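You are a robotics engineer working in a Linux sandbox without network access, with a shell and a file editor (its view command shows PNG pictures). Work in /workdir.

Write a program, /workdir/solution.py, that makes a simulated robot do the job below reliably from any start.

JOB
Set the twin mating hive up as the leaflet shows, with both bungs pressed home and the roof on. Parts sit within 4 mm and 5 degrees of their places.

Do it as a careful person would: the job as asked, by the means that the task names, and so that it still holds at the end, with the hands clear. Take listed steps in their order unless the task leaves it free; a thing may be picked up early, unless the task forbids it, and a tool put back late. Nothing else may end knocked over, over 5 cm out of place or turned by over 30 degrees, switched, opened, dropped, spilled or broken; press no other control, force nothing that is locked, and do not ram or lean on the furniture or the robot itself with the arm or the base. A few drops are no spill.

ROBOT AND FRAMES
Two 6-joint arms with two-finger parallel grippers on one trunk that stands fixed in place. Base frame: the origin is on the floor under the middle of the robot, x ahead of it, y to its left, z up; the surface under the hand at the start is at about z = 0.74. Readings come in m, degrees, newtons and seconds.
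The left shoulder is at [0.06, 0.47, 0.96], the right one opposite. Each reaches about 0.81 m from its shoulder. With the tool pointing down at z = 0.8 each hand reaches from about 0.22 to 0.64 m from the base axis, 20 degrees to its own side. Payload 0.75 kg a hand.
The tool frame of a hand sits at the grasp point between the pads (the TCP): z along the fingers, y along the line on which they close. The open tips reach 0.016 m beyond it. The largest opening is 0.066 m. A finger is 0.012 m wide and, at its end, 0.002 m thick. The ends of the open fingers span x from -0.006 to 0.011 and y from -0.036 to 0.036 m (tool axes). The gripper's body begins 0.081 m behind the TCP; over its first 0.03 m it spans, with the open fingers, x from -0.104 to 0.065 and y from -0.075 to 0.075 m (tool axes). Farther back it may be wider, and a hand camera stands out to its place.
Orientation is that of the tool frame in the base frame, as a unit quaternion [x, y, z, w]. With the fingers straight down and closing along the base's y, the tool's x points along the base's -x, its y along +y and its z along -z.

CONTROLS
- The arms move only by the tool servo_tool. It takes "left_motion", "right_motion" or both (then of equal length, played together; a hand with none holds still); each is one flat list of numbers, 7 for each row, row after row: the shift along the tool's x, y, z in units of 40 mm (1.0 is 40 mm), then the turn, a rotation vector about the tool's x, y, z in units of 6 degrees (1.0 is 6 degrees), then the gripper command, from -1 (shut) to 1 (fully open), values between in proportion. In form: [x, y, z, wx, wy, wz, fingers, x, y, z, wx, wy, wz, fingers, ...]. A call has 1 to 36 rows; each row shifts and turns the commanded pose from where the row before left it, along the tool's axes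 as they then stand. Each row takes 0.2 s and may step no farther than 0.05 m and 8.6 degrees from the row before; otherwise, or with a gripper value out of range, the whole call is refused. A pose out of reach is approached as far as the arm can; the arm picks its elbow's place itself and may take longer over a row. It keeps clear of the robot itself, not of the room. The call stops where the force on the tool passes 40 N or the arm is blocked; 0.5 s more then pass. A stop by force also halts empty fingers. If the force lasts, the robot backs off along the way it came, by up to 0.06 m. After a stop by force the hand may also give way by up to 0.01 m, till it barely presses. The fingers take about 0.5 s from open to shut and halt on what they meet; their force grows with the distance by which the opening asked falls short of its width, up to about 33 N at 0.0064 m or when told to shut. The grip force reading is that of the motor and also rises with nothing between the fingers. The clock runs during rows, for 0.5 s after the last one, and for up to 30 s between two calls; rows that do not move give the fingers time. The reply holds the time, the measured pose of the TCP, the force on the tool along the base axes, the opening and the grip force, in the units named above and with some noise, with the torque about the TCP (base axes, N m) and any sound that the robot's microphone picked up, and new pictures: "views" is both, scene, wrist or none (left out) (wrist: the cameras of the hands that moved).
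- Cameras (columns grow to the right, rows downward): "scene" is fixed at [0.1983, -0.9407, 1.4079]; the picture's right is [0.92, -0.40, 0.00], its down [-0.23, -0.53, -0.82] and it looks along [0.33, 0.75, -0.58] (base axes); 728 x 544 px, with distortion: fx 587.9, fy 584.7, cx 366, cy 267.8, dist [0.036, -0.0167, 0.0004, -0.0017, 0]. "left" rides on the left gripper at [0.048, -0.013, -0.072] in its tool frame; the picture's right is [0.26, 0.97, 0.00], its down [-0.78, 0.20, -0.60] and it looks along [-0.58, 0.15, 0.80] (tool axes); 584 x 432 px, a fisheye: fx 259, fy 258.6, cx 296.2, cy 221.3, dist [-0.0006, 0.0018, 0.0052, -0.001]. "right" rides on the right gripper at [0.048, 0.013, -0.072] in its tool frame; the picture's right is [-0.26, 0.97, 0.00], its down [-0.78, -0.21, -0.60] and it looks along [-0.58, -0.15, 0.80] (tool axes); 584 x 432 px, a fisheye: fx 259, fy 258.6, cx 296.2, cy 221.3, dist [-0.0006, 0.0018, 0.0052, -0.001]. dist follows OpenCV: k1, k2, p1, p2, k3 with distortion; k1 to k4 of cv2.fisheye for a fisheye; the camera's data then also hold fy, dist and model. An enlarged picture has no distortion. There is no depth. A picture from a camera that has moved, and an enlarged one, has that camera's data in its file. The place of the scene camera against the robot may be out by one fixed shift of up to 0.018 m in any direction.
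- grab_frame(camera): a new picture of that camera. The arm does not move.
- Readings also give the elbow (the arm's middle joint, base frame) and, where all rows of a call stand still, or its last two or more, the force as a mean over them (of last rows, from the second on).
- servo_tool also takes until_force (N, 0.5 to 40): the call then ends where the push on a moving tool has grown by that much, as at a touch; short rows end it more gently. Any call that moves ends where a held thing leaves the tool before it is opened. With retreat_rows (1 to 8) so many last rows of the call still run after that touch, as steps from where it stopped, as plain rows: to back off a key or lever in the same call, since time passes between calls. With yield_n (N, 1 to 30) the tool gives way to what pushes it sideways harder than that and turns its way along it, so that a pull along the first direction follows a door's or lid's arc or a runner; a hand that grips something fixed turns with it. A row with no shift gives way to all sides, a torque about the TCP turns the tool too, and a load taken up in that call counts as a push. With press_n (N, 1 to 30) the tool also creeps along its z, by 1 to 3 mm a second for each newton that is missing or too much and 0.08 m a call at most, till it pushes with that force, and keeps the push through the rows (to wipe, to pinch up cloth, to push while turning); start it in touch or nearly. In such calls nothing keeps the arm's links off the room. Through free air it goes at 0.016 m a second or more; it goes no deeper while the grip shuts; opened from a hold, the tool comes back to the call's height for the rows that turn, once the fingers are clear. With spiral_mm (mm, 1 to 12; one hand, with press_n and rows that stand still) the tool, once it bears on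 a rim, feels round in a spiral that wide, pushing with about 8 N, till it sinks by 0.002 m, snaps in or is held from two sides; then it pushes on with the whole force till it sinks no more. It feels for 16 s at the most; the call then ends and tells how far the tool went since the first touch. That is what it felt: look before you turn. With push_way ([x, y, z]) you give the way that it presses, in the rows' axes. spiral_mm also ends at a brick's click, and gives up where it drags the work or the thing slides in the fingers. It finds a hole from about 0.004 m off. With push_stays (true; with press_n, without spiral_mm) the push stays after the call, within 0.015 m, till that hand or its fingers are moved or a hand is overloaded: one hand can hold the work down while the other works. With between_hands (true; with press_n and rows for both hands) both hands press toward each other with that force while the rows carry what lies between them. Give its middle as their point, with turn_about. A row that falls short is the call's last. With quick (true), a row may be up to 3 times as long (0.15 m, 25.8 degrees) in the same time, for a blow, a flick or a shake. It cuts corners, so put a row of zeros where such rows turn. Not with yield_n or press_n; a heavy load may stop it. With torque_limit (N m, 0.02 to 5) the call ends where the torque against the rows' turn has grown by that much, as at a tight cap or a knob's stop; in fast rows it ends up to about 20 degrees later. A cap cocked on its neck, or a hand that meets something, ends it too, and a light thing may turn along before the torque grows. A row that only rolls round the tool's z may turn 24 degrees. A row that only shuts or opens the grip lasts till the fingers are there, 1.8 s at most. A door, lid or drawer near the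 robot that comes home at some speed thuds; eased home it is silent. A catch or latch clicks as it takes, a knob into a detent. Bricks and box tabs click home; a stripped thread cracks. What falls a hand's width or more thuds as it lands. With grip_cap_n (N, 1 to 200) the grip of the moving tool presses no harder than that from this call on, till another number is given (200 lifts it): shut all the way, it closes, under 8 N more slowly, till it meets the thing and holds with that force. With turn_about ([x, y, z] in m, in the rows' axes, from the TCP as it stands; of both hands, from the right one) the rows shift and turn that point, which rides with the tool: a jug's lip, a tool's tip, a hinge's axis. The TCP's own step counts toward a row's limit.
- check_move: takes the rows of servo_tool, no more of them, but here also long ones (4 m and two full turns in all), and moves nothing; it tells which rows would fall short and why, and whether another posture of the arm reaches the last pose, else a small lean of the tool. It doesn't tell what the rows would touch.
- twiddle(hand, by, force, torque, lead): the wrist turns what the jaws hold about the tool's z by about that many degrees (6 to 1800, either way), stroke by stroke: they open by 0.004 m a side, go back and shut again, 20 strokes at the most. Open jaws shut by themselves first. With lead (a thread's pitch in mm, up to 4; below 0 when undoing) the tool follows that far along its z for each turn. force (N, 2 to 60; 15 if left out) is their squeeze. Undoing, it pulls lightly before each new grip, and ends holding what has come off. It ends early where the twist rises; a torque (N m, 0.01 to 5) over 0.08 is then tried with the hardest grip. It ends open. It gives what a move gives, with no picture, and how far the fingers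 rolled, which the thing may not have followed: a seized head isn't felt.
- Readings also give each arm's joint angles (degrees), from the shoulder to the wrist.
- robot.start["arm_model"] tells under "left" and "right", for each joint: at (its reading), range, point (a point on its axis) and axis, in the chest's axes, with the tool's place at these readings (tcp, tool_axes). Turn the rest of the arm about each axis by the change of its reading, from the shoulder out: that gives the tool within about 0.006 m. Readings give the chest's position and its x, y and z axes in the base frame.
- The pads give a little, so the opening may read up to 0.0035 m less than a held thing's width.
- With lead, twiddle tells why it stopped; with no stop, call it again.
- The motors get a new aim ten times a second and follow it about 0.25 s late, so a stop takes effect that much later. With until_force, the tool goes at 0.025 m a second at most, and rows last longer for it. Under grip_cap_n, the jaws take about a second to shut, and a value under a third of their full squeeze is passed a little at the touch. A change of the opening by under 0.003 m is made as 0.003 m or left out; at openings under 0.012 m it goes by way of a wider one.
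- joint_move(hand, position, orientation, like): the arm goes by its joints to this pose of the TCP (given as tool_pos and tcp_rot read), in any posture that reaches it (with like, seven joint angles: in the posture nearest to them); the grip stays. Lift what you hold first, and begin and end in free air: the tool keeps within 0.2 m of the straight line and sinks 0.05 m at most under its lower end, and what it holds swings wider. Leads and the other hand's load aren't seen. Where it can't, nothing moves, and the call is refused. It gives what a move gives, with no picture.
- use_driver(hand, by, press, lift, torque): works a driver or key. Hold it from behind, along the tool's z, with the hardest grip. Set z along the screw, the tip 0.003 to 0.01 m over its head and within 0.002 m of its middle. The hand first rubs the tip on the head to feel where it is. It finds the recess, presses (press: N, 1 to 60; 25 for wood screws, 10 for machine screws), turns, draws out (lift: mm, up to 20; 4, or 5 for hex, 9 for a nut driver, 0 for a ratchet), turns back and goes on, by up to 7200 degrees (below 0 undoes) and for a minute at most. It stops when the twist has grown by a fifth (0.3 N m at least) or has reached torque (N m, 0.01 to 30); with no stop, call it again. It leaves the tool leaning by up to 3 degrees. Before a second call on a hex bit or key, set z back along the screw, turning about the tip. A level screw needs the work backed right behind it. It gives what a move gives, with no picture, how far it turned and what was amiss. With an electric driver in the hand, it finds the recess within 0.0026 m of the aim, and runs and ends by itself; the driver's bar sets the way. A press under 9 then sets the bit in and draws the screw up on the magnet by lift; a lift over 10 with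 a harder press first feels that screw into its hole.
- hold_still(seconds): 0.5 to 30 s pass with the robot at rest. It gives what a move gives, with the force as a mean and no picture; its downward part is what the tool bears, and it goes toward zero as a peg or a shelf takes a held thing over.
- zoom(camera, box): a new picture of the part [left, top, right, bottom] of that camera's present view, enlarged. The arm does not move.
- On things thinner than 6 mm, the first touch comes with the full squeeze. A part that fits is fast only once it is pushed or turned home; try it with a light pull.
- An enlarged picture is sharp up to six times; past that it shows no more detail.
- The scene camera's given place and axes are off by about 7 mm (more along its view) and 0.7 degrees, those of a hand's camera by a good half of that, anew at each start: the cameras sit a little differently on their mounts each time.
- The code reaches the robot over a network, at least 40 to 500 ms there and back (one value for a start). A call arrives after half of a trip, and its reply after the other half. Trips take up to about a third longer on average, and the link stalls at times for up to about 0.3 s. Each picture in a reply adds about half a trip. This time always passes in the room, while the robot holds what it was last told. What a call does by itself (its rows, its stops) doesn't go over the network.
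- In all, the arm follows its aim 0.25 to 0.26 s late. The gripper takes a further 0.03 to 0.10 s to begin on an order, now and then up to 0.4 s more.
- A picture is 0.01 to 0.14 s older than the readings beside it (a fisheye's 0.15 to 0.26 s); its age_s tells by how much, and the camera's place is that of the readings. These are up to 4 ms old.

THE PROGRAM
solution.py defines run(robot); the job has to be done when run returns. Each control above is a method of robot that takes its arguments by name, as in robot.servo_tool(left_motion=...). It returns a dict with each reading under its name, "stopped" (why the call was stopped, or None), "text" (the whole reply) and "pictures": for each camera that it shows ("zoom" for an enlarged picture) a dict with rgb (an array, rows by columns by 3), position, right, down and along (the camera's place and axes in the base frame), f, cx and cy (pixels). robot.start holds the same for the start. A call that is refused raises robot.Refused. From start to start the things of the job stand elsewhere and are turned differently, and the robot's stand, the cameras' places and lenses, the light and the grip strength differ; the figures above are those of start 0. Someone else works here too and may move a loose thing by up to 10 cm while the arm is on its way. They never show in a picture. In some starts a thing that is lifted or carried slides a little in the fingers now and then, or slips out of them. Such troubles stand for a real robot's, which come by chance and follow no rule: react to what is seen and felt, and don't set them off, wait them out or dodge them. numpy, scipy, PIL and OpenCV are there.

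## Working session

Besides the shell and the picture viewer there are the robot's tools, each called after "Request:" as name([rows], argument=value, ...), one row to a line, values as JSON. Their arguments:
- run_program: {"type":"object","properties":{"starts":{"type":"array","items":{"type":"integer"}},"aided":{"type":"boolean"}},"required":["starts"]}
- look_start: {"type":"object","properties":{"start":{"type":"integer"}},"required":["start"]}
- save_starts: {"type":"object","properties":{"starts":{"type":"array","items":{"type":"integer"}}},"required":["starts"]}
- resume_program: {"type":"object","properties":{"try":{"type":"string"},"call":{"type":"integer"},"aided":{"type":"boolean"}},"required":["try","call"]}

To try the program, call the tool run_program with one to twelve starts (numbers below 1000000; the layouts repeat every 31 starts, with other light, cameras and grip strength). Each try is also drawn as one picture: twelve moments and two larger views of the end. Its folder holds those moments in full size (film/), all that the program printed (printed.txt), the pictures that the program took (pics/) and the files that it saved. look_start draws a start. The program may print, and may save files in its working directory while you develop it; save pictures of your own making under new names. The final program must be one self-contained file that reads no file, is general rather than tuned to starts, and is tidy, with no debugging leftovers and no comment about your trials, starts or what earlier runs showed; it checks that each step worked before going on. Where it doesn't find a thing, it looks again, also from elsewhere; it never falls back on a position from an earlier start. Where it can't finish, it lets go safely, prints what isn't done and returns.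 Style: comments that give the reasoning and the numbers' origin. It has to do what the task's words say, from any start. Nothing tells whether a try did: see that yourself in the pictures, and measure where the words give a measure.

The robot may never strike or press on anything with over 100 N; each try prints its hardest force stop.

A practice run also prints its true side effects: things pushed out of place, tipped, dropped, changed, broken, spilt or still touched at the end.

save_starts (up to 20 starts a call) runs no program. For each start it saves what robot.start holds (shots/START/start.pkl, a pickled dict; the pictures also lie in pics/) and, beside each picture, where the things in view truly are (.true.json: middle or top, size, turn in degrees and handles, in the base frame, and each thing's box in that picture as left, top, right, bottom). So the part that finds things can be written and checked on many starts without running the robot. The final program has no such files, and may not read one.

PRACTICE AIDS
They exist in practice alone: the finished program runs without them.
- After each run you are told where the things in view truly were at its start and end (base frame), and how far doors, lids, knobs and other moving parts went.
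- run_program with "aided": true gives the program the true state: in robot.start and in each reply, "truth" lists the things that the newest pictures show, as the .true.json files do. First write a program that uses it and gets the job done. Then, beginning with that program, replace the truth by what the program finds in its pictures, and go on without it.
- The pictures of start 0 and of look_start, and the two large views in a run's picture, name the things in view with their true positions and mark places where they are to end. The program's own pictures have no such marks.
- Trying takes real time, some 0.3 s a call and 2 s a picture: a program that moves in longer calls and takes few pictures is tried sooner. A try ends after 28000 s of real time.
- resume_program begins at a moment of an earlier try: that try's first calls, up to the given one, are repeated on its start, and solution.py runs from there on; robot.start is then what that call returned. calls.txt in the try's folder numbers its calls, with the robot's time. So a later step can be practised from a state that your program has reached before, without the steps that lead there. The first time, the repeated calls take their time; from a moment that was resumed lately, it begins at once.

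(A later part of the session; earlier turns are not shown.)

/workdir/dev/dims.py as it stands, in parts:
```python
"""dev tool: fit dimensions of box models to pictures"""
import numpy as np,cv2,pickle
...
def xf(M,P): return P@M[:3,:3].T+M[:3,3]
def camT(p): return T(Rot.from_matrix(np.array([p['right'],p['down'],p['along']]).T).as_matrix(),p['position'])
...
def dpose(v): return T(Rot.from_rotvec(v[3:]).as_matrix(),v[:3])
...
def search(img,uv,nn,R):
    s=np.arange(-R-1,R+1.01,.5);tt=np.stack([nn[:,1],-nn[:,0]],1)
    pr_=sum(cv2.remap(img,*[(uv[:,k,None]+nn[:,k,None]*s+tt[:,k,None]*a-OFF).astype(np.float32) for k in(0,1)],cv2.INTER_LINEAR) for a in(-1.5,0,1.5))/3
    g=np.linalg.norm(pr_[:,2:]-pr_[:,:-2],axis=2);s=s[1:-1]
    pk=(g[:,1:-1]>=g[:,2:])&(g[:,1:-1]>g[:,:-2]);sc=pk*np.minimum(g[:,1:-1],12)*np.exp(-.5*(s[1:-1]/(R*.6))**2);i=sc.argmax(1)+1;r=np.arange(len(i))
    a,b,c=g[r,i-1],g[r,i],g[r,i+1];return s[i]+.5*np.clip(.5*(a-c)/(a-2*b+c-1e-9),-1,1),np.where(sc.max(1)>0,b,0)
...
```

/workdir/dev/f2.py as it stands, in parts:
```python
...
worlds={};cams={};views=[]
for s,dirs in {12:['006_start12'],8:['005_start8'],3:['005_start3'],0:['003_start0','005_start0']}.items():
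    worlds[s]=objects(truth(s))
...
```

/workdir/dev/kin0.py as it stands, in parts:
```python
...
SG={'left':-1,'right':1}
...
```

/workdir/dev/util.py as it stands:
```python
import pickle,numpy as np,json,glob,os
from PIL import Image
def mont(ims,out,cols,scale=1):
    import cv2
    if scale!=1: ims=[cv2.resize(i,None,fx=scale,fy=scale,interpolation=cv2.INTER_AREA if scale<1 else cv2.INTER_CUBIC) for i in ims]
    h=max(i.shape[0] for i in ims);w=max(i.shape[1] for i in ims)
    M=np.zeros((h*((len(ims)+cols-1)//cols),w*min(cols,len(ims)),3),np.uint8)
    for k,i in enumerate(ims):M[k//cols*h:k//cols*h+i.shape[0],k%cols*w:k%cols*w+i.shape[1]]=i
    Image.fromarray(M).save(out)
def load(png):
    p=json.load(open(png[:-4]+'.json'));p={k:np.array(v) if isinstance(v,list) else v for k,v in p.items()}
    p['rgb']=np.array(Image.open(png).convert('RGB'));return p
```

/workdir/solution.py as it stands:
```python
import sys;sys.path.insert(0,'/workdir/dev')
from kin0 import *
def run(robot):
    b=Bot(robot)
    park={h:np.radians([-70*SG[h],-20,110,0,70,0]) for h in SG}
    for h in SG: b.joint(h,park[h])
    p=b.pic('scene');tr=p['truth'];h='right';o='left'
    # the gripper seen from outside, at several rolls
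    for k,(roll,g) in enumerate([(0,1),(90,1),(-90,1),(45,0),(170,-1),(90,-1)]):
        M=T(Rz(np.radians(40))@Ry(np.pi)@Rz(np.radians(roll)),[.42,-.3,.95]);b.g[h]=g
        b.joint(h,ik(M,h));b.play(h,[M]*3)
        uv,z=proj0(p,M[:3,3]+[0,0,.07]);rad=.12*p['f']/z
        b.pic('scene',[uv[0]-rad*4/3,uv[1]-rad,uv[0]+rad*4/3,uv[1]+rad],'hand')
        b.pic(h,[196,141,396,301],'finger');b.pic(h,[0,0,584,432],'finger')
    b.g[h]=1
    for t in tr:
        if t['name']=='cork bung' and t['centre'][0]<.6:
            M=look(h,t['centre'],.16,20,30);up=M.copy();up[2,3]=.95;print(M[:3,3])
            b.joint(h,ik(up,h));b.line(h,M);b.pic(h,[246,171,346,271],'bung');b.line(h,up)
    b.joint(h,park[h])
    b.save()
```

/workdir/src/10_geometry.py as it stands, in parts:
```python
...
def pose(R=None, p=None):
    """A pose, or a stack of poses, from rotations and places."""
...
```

Request:
run_program(starts=[8], aided=true)

```text
start 8: the program ran to its end; ended at 55 s after 38 calls; force stops 0; side effects: none; picture: runs/007_start8/film.png
truly, at the start (base frame, m): twin mating hive middle [0.505, 0.013, 0.797], turned -89.0 degrees; divider middle [0.355, 0.352, 0.8], turned 0.0 degrees; mini frame middle [0.53, 0.357, 0.799], turned 0.0 degrees; mini frame middle [0.53, 0.309, 0.799], turned 0.0 degrees; mini frame middle [0.53, 0.261, 0.799], turned 0.0 degrees; mini frame middle [0.53, 0.213, 0.799], turned 0.0 degrees; mini feeder middle [0.377, 0.255, 0.78], turned 135.0 degrees; queen guard slide middle [0.446, -0.255, 0.744], turned 53.0 degrees; inner cover middle [0.328, 0.08, 0.752], turned 2.0 degrees; mini feeder middle [0.483, 0.439, 0.78], turned -38.0 degrees; queen guard slide middle [0.633, -0.123, 0.744], turned 12.0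 degrees; inner cover middle [0.31, -0.09, 0.752], turned 5.0 degrees; mating hive roof middle [0.401, -0.425, 0.775], turned 171.0 degrees; cork bung middle [0.454, -0.195, 0.749], turned 180.0 degrees; cork bung middle [0.713, -0.228, 0.749], turned -7.0 degrees
truly, at the end (base frame, m): twin mating hive middle [0.505, 0.013, 0.797], turned -89.0 degrees; divider middle [0.355, 0.352, 0.8], turned 0.0 degrees; mini frame middle [0.53, 0.357, 0.799], turned 0.0 degrees; mini frame middle [0.53, 0.309, 0.799], turned 0.0 degrees; mini frame middle [0.53, 0.261, 0.799], turned 0.0 degrees; mini frame middle [0.53, 0.213, 0.799], turned 0.0 degrees; mini feeder middle [0.377, 0.255, 0.78], turned 135.0 degrees; queen guard slide middle [0.446, -0.255, 0.744], turned 53.0 degrees; inner cover middle [0.328, 0.08, 0.752], turned 2.0 degrees; mini feeder middle [0.483, 0.439, 0.78], turned -38.0 degrees; queen guard slide middle [0.633, -0.123, 0.744], turned 12.0 degrees; inner cover middle [0.31, -0.09, 0.752], turned 5.0 degrees; mating hive roof middle [0.401, -0.425, 0.775], turned 171.0 degrees; cork bung middle [0.454, -0.195, 0.749], turned 180.0 degrees; cork bung middle [0.713, -0.228, 0.749], turned -7.0 degrees; comb section middle [0.319, 1.022, 0.794], turned -89.0 degrees
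[ 0.3935649  -0.21737261  0.78249367]
```

```bash
cd /workdir/dev; python3 - <<'E'
from dims import *
log,pics=pickle.load(open('../runs/007_start8/data.pkl','rb'))
ims=[np.clip((p['rgb'].astype(float)-30)*1.9,0,255).astype(np.uint8) for p in pics if p['tag']=='hand']
mont([ims[0],ims[1],ims[2],ims[3],ims[4],pics[-1]['rgb'][20:564]],'../v/a.png',3,.8)
E
```

```text
(no output)
```

View /workdir/v/a.png

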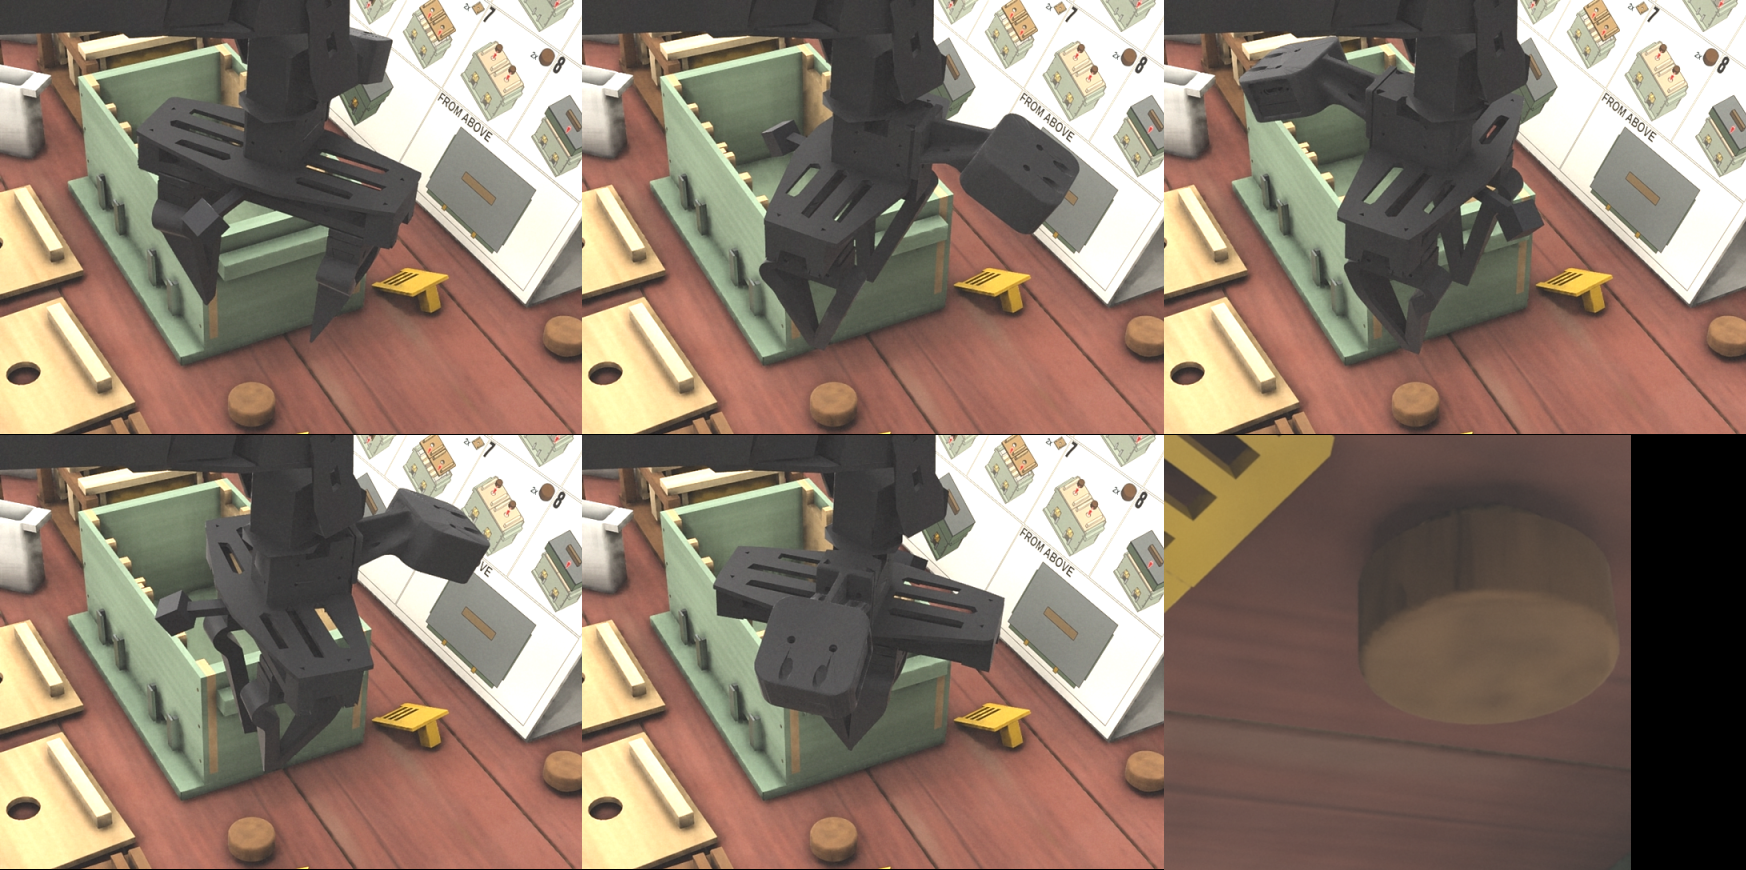

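```bash
cd /workdir/dev; python3 - <<'E'
from dims import *
log,pics=pickle.load(open('../runs/007_start8/data.pkl','rb'))
F=[p for p in pics if p['tag']=='finger']
print([(round(p['f']),p['cx'],p['cy'],p['r']['right_grip_width']) for p in F])
ims=[np.clip((F[i]['rgb'].astype(float)-30)*2.5,0,255).astype(np.uint8) for i in (0,6,10,1,7,11)]
mont(ims,'../v/a.png',3,1)
E
```

```text
[(694, 292.5, 292.7, 0.066), (136, 291.8, 291.8, 0.066), (694, 292.5, 292.7, 0.066), (136, 291.8, 291.8, 0.066), (694, 292.5, 292.7, 0.066), (136, 291.8, 291.8, 0.066), (694, 292.5, 292.7, 0.033), (136, 291.8, 291.8, 0.033), (694, 292.5, 292.7, 0.0), (136, 291.8, 291.8, 0.0), (694, 292.5, 292.7, 0.0), (136, 291.8, 291.8, 0.0)]
```

View /workdir/v/a.png

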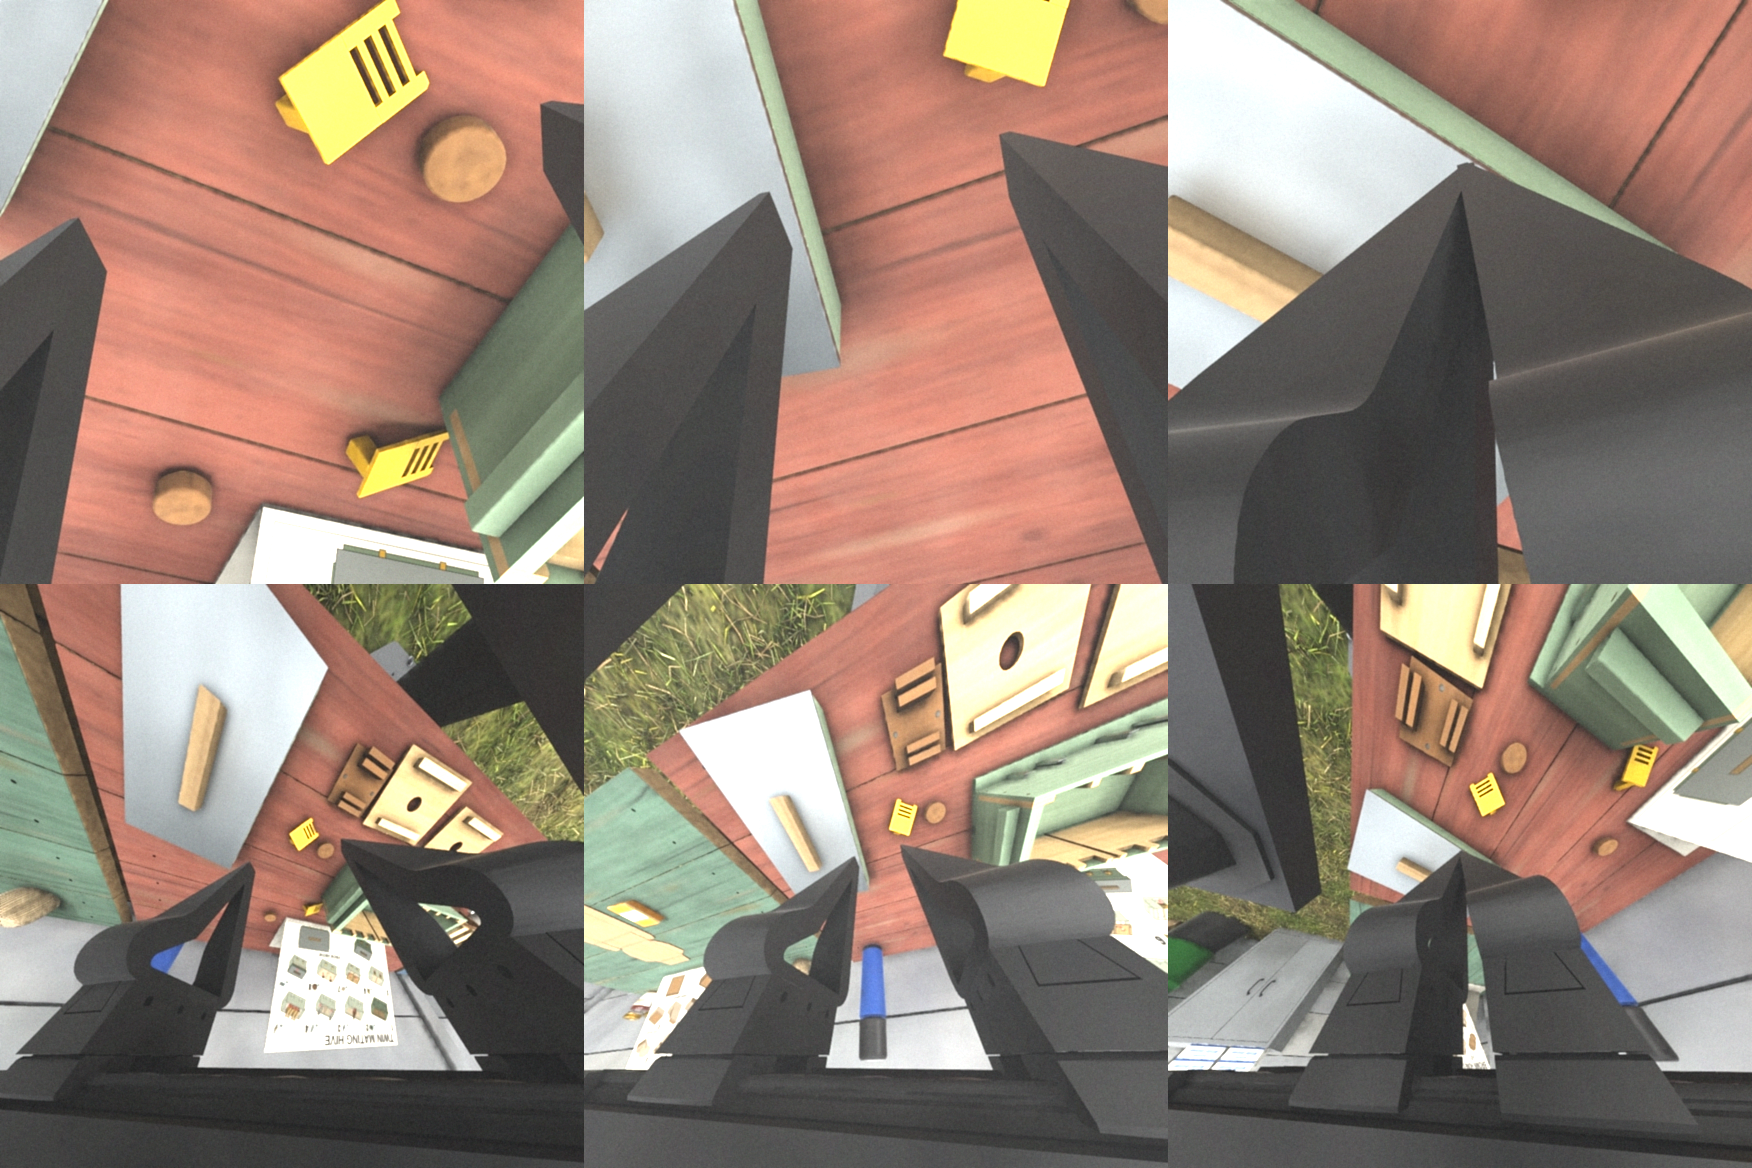

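```bash
cd /workdir/dev; cat > fing.py <<'E'
from dims import *
np.set_printoptions(precision=2,suppress=True,linewidth=200)
def prj(p,c):
    if p.get('model')=='fisheye':
        r=np.hypot(c[:,0],c[:,1]);t=np.arctan2(r,c[:,2]);k=p['dist'];s=t*(1+k[0]*t**2+k[1]*t**4+k[2]*t**6+k[3]*t**8)/r
        return np.stack([p['cx']+p['f']*c[:,0]*s,p['cy']+p['fy']*c[:,1]*s],1)
    return np.stack([p['cx']+p['f']*c[:,0]/c[:,2],p['cy']+p['f']*c[:,1]/c[:,2]],1)
V=[];mounts={}
for s in range(20):
    r=pickle.load(open(f'../shots/{s}/start.pkl','rb'))
    for h in SG:
        p=r['pictures'][h];mounts[s,h]=np.linalg.inv(pose(r,h))@camT(p);V.append((p,(s,h),r[h+'_grip_width']))
        if h=='right':print(s,mounts[s,h][:3,3]*1000,mounts[s,h][:3,2],mounts[s,'left'][:3,3]*1000,p['f'],p['cx'],p['cy'],p['rgb'].shape,p.get('model'),r['pictures']['scene']['rgb'].shape,r['pictures']['scene'].get('model'))
for s,f in((12,'006_start12'),(8,'007_start8')):
    for p in pickle.load(open(f'../runs/{f}/data.pkl','rb'))[1]:
        if p['tag']=='finger' and p['f']>200 and p['r'][p['cam']+'_grip_width']>.01:V.append((p,(s,p['cam']),p['r'][p['cam']+'_grip_width']))
def cp(k,X,w,sg): return xf(np.linalg.inv(mounts[k]),X*[1,sg,1]+[0,sg*w/2,0])
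p=[v[0] for v in V if v[1]==(8,'right') and v[0]['f']>600][0]
pt={(.066,-1):[(78,219),(106,271),(57,583),(0,257)],(.066,1):[(540,102),(544,165),(583,233),(583,104)],(.033,-1):[(185,192),(208,248),(181,583),(0,313)],(.033,1):[(416,133),(425,197),(569,583),(583,166)]}
def verts(x): return np.array([x[0:3],x[3:6],[x[6],x[7],-40],[x[8],x[9],-15]])/1000
def f(x):
    o=[x[10:13]/2.5,[x[2]-16]]
    for (w,sg),U in pt.items():
        u=prj(p,cp((8,'right'),verts(x),w,sg)+x[10:13]/1000);U=np.array(U,float);o+=[(u[:2]-U[:2]).ravel()]
        for a,b in((1,2),(0,3)):
            d=u[b]-u[a];e=U[b]-u[a];o.append([(d[0]*e[1]-d[1]*e[0])/np.linalg.norm(d)])
    return np.concatenate(o)
s=least_squares(f,[6,0,16,-6,0,16,-20,0,20,15,0,0,0]);x=s.x[:10];print(s.x,s.fun)
def S(x):
    v=verts(x);a=np.linspace(.1,.9,14)[:,None];return [v[0]+a*(v[1]-v[0]),v[1]+np.linspace(.03,.8,25)[:,None]*(v[2]-v[1]),v[0]+np.linspace(.05,.8,25)[:,None]*(v[3]-v[0])]
off={k:np.zeros(6) for k in mounts}
def U(p,k,w,x,o): return np.vstack([prj(p,xf(dpose(o),cp(k,X,w,sg))) for sg in(-1,1) for X in S(x)])
def N(u):
    i=np.cumsum([14,25,25,14,25]);t=np.vstack([np.gradient(a,axis=0) for a in np.split(u,i)]);t/=np.linalg.norm(t,axis=1)[:,None]
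    return np.stack([-t[:,1],t[:,0]],1)*np.repeat([-1,-1,1,1,1,-1],[14,25,25]*2)[:,None]
for k in mounts:
    p,_,w=[v for v in V if v[1]==k][0];g=cv2.GaussianBlur(np.log(p['rgb'].max(2).astype(np.float32)+5),(0,0),1.5);u=U(p,k,w,x,off[k]);n=N(u);best=[]
    rng=np.random.default_rng(0);mu=np.zeros(3);sd=np.ones(3)*.004
    for it in range(5):
        H=mu+rng.normal(size=(250,3))*sd;sc=[]
        for h in H:
            u=U(p,k,w,x,np.r_[h,0,0,0]);a=(u+n*3).astype(int).clip(0,431+np.array([152,0]));b=(u-n*3).astype(int).clip(0,431+np.array([152,0]));sc.append(np.clip(g[a[:,1],a[:,0]]-g[b[:,1],b[:,0]],-.3,.3).sum())
        E=H[np.argsort(sc)[-20:]];mu,sd=E.mean(0),E.std(0)*1.3
    off[k][:3]=mu
keys=list(mounts)
for R in (4,3,2,2):
    obs=[]
    for p,k,w in V:
        u=U(p,k,w,x,off[k]);n=N(u);ok=(u>6).all(1)&(u<np.array(p['rgb'].shape[1::-1])-6).all(1);s,g=search(cv2.GaussianBlur(p['rgb'].astype(np.float32),(0,0),.8),u,n,R*max(1,p['f']/300));obs.append((u+n*s[:,None],n,ok&(g>3)))
    def f(z,tt=False):
        o=[]
        for (p,k,w),(u,n,ok) in zip(V,obs):
            r=((U(p,k,w,z[:10],z[10+6*keys.index(k):][:6])-u)*n).sum(1)[ok]*300/p['f'];o.append(np.arcsinh(r*3)/3)
        if tt:return o
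        return np.concatenate(o+[(z[10:].reshape(-1,6)/[.0025,.0025,.0025,.004,.004,.004]).ravel()])
    z=np.r_[x,np.concatenate([off[k] for k in keys])];r=f(z);sc=np.r_[[1e-3]*10,[1e-6]*(len(z)-10)]
    for it in range(2):
        r=f(z);J=np.stack([(f(z+np.eye(len(z))[i]*sc[i])-r)/sc[i] for i in range(len(z))],1);z=z-np.linalg.lstsq(J,r,rcond=None)[0]
    x=z[:10];off={k:z[10+6*i:][:6] for i,k in enumerate(keys)};print(x,np.array([np.median(abs(a)) for a in f(z,1)]))
O=np.array(list(off.values()));print(O.std(0)*1000,O.mean(0)*1000);print(O[:12]*1000)
E
time python3 fing.py
```

```text
0 [ 48.1   13.01 -72.58] [-0.58 -0.15  0.8 ] [ 47.78 -13.37 -73.01] 259.0 296.2 221.3 (432, 584, 3) fisheye (544, 728, 3) radial
1 [ 48.02  13.02 -72.18] [-0.58 -0.15  0.8 ] [ 47.53 -13.56 -73.22] 259.0 296.2 221.3 (432, 584, 3) fisheye (544, 728, 3) radial
2 [ 48.53  12.92 -72.27] [-0.58 -0.15  0.8 ] [ 47.45 -12.58 -73.14] 259.0 296.2 221.3 (432, 584, 3) fisheye (544, 728, 3) radial
3 [ 48.34  13.07 -72.41] [-0.58 -0.15  0.8 ] [ 47.93 -12.16 -73.21] 259.0 296.2 221.3 (432, 584, 3) fisheye (544, 728, 3) radial
4 [ 48.3   13.08 -72.1 ] [-0.58 -0.15  0.8 ] [ 47.57 -12.45 -72.87] 259.0 296.2 221.3 (432, 584, 3) fisheye (544, 728, 3) radial
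5 [ 48.2   12.82 -72.27] [-0.58 -0.15  0.8 ] [ 47.63 -13.41 -73.29] 259.0 296.2 221.3 (432, 584, 3) fisheye (544, 728, 3) radial
6 [ 48.47  13.12 -72.27] [-0.58 -0.15  0.8 ] [ 47.56 -12.46 -72.95] 259.0 296.2 221.3 (432, 584, 3) fisheye (544, 728, 3) radial
7 [ 48.57  12.77 -72.26] [-0.58 -0.15  0.8 ] [ 48.13 -12.2  -73.13] 259.0 296.2 221.3 (432, 584, 3) fisheye (544, 728, 3) radial
8 [ 48.23  13.08 -72.51] [-0.58 -0.15  0.8 ] [ 47.73 -13.36 -72.66] 259.0 296.2 221.3 (432, 584, 3) fisheye (544, 728, 3) radial
9 [ 48.1   12.73 -72.33] [-0.58 -0.15  0.8 ] [ 47.53 -12.81 -73.08] 259.0 296.2 221.3 (432, 584, 3) fisheye (544, 728, 3) radial
10 [ 48.2   12.97 -72.4 ] [-0.57 -0.15  0.8 ] [ 47.31 -12.51 -73.13] 259.0 296.2 221.3 (432, 584, 3) fisheye (544, 728, 3) radial
11 [ 48.33  12.92 -72.27] [-0.58 -0.15  0.8 ] [ 49.03 -12.92 -73.17] 259.0 296.2 221.3 (432, 584, 3) fisheye (544, 728, 3) radial
12 [ 48.38  13.12 -72.27] [-0.58 -0.15  0.8 ] [ 47.66 -12.52 -72.78] 259.0 296.2 221.3 (432, 584, 3) fisheye (544, 728, 3) radial
13 [ 47.9   12.72 -72.27] [-0.57 -0.16  0.8 ] [ 48.83 -13.07 -73.15] 259.0 296.2 221.3 (432, 584, 3) fisheye (544, 728, 3) radial
14 [ 48.57  12.58 -72.1 ] [-0.58 -0.15  0.8 ] [ 48.3  -12.15 -73.16] 259.0 296.2 221.3 (432, 584, 3) fisheye (544, 728, 3) radial
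15 [ 47.97  12.98 -72.31] [-0.58 -0.15  0.8 ] [ 47.51 -12.76 -73.26] 259.0 296.2 221.3 (432, 584, 3) fisheye (544, 728, 3) radial
16 [ 48.2   13.01 -72.32] [-0.58 -0.15  0.8 ] [ 48.6  -11.98 -73.22] 259.0 296.2 221.3 (432, 584, 3) fisheye (544, 728, 3) radial
17 [ 48.25  12.77 -72.15] [-0.58 -0.15  0.8 ] [ 47.6  -13.25 -73.22] 259.0 296.2 221.3 (432, 584, 3) fisheye (544, 728, 3) radial
18 [ 48.6   12.63 -72.22] [-0.58 -0.15  0.8 ] [ 49.32 -12.82 -72.82] 259.0 296.2 221.3 (432, 584, 3) fisheye (544, 728, 3) radial
19 [ 48.18  12.77 -72.04] [-0.57 -0.15  0.8 ] [ 49.25 -12.73 -73.22] 259.0 296.2 221.3 (432, 584, 3) fisheye (544, 728, 3) radial
[  6.94  -0.07  15.82  -2.78  -0.09  15.73 -23.26   4.54  12.43  15.96   2.68   0.1   -1.33] [ 1.07  0.04 -0.53 -0.18 -1.06 -3.42 -1.34 -1.69 -2.93  3.41  1.7   0.72  1.25  3.68 -3.76 -2.89 -0.6  -2.52 -0.96 -2.07  3.79 -2.23 -0.23  0.3   1.32 -1.16  1.6  -0.53]
[  9.57   0.26  15.47  -0.5   -0.09  14.68 -19.85   5.18  15.5   14.13] [0.17 0.19 0.12 0.15 0.17 0.12 0.19 0.1  0.13 0.09 0.13 0.12 0.19 0.12 0.13 0.12 0.18 0.2  0.13 0.31 0.14 0.16 0.09 0.29 0.16 0.24 0.33 0.15 0.25 0.13 0.13 0.19 0.14 0.2  0.15 0.1  0.2  0.21 0.19
 0.16 0.18 0.25 0.14 0.31 0.07 0.07 0.06 0.14]
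[  9.68   0.26  15.53  -0.37  -0.1   14.68 -19.63   5.13  15.52  14.56] [0.14 0.11 0.1  0.14 0.11 0.1  0.18 0.09 0.1  0.07 0.11 0.11 0.14 0.11 0.13 0.09 0.18 0.2  0.13 0.29 0.14 0.1  0.11 0.11 0.14 0.18 0.14 0.14 0.17 0.08 0.1  0.12 0.1  0.19 0.11 0.09 0.13 0.11 0.16
 0.11 0.17 0.23 0.14 0.25 0.07 0.06 0.07 0.12]
[  9.69   0.26  15.52  -0.36  -0.11  14.68 -19.61   5.12  15.51  14.6 ] [0.14 0.12 0.09 0.14 0.11 0.1  0.15 0.09 0.11 0.07 0.1  0.11 0.11 0.12 0.13 0.09 0.17 0.21 0.12 0.19 0.14 0.11 0.11 0.09 0.14 0.19 0.13 0.13 0.16 0.08 0.1  0.12 0.1  0.16 0.11 0.09 0.12 0.11 0.16
 0.12 0.16 0.23 0.16 0.24 0.07 0.07 0.06 0.12]
[  9.69   0.25  15.52  -0.37  -0.11  14.68 -19.62   5.12  15.5   14.61] [0.15 0.12 0.1  0.12 0.11 0.09 0.18 0.09 0.1  0.06 0.1  0.1  0.12 0.11 0.12 0.09 0.16 0.2  0.11 0.19 0.13 0.1  0.12 0.1  0.14 0.19 0.13 0.13 0.14 0.08 0.09 0.11 0.1  0.13 0.1  0.08 0.13 0.1  0.17
 0.11 0.16 0.24 0.14 0.23 0.07 0.07 0.07 0.12]
[2.62 2.13 3.63 1.52 1.76 4.19] [-0.64  0.35  0.06 -0.02 -0.85 -0.78]
[[-1.47  1.84  0.01 -0.46 -0.55  3.25]
 [-0.66  1.39 -0.46 -0.22 -2.25 -0.72]
 [-2.95  1.17  2.83  1.29 -0.59 -5.71]
 [-3.03  2.6  -1.43 -0.48 -0.11  6.28]
 [-6.89  4.34 -6.4  -1.05 -5.06  2.22]
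 [ 2.74 -2.52  1.04 -1.37  1.31 -2.24]
 [ 2.09  2.03 -4.81 -3.14 -1.05  4.74]
 [ 0.65  1.04 -0.61  0.07  1.87 -0.62]
 [ 4.51  3.19 -0.15 -0.16 -1.2   2.53]
 [-2.63 -3.15 -3.92  0.01 -1.64 -1.99]
 [-4.22  2.46  0.16 -1.71 -3.21 -3.15]
 [-2.43 -0.16  2.13  0.68 -0.99 -5.41]]
real	0m45.116s
user	0m46.001s
sys	0m0.102s
```

```bash
cd /workdir && ls -la . src dev runs shots | head -120 && cat build.py
```

```text
.:
total 56
drwxr-xr-x  9 agent agent 4096 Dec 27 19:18 .
drwxr-xr-x 22 root  root  4096 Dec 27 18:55 ..
-rw-r--r--  1 agent agent  224 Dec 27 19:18 build.py
drwxr-xr-x  3 agent agent 4096 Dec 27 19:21 dev
-rw-r--r--  1 agent agent  579 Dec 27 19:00 dump.py
-rw-r--r--  1 agent agent  530 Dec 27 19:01 mont.py
drwxr-xr-x  2 agent agent 4096 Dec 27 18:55 pics
drwxr-xr-x 12 agent agent 4096 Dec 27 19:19 runs
drwxr-xr-x 22 agent agent 4096 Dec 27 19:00 shots
-rw-r--r--  1 agent agent 1025 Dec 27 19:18 solution.py
drwxr-xr-x  2 agent agent 4096 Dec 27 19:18 src
drwxr-xr-x  3 agent agent 4096 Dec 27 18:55 start0
drwxr-xr-x  2 agent agent 4096 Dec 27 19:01 v

dev:
total 61488
drwxr-xr-x 3 agent agent     4096 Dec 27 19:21 .
drwxr-xr-x 9 agent agent     4096 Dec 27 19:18 ..
drwxr-xr-x 2 agent agent     4096 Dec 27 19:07 __pycache__
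-rw-r--r-- 1 agent agent     9183 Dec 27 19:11 dims.py
-rw-r--r-- 1 agent agent      508 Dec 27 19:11 f1.py
-rw-r--r-- 1 agent agent     1208 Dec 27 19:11 f2.py
-rw-r--r-- 1 agent agent      403 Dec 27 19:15 f3.py
-rw-r--r-- 1 agent agent     4187 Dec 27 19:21 fing.py
-rw-r--r-- 1 agent agent     4218 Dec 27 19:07 kin0.py
-rw-r--r-- 1 agent agent    12625 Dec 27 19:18 sol.py
-rw-r--r-- 1 agent agent 62889567 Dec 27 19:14 st.pkl
-rw-r--r-- 1 agent agent      700 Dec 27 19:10 util.py

runs:
total 48
drwxr-xr-x 12 agent agent 4096 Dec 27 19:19 .
drwxr-xr-x  9 agent agent 4096 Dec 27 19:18 ..
drwxr-xr-x  3 agent agent 4096 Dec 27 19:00 002_start1
drwxr-xr-x  4 agent agent 4096 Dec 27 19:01 003_start0
drwxr-xr-x  4 agent agent 4096 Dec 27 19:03 004_start1
drwxr-xr-x  4 agent agent 4096 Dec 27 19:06 005_start0
drwxr-xr-x  4 agent agent 4096 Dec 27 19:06 005_start12
drwxr-xr-x  4 agent agent 4096 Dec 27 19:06 005_start3
drwxr-xr-x  4 agent agent 4096 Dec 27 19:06 005_start8
drwxr-xr-x  4 agent agent 4096 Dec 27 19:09 006_start12
drwxr-xr-x  4 agent agent 4096 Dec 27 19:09 006_start8
drwxr-xr-x  4 agent agent 4096 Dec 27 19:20 007_start8

shots:
total 88
drwxr-xr-x 22 agent agent 4096 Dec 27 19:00 .
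drwxr-xr-x  9 agent agent 4096 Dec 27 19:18 ..
drwxr-xr-x  3 agent agent 4096 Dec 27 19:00 0
drwxr-xr-x  3 agent agent 4096 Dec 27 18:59 1
drwxr-xr-x  3 agent agent 4096 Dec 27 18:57 10
drwxr-xr-x  3 agent agent 4096 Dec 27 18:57 11
drwxr-xr-x  3 agent agent 4096 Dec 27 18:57 12
drwxr-xr-x  3 agent agent 4096 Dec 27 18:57 13
drwxr-xr-x  3 agent agent 4096 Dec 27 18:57 14
drwxr-xr-x  3 agent agent 4096 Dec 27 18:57 15
drwxr-xr-x  3 agent agent 4096 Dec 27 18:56 16
drwxr-xr-x  3 agent agent 4096 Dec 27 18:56 17
drwxr-xr-x  3 agent agent 4096 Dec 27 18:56 18
drwxr-xr-x  3 agent agent 4096 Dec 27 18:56 19
drwxr-xr-x  3 agent agent 4096 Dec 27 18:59 2
drwxr-xr-x  3 agent agent 4096 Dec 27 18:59 3
drwxr-xr-x  3 agent agent 4096 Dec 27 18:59 4
drwxr-xr-x  3 agent agent 4096 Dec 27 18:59 5
drwxr-xr-x  3 agent agent 4096 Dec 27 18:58 6
drwxr-xr-x  3 agent agent 4096 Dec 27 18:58 7
drwxr-xr-x  3 agent agent 4096 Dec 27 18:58 8
drwxr-xr-x  3 agent agent 4096 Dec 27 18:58 9

src:
total 28
drwxr-xr-x 2 agent agent 4096 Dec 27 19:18 .
drwxr-xr-x 9 agent agent 4096 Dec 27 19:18 ..
-rw-r--r-- 1 agent agent  188 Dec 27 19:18 00_head.py
-rw-r--r-- 1 agent agent 2705 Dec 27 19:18 10_geometry.py
-rw-r--r-- 1 agent agent 9732 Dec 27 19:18 20_shapes.py
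import glob,sys
src=''.join(open(f).read() for f in sorted(glob.glob('/workdir/src/*.py')))
open('/workdir/dev/sol.py','w').write(src)
if len(sys.argv)>1 and sys.argv[1]=='final': open('/workdir/solution.py','w').write(src)
```

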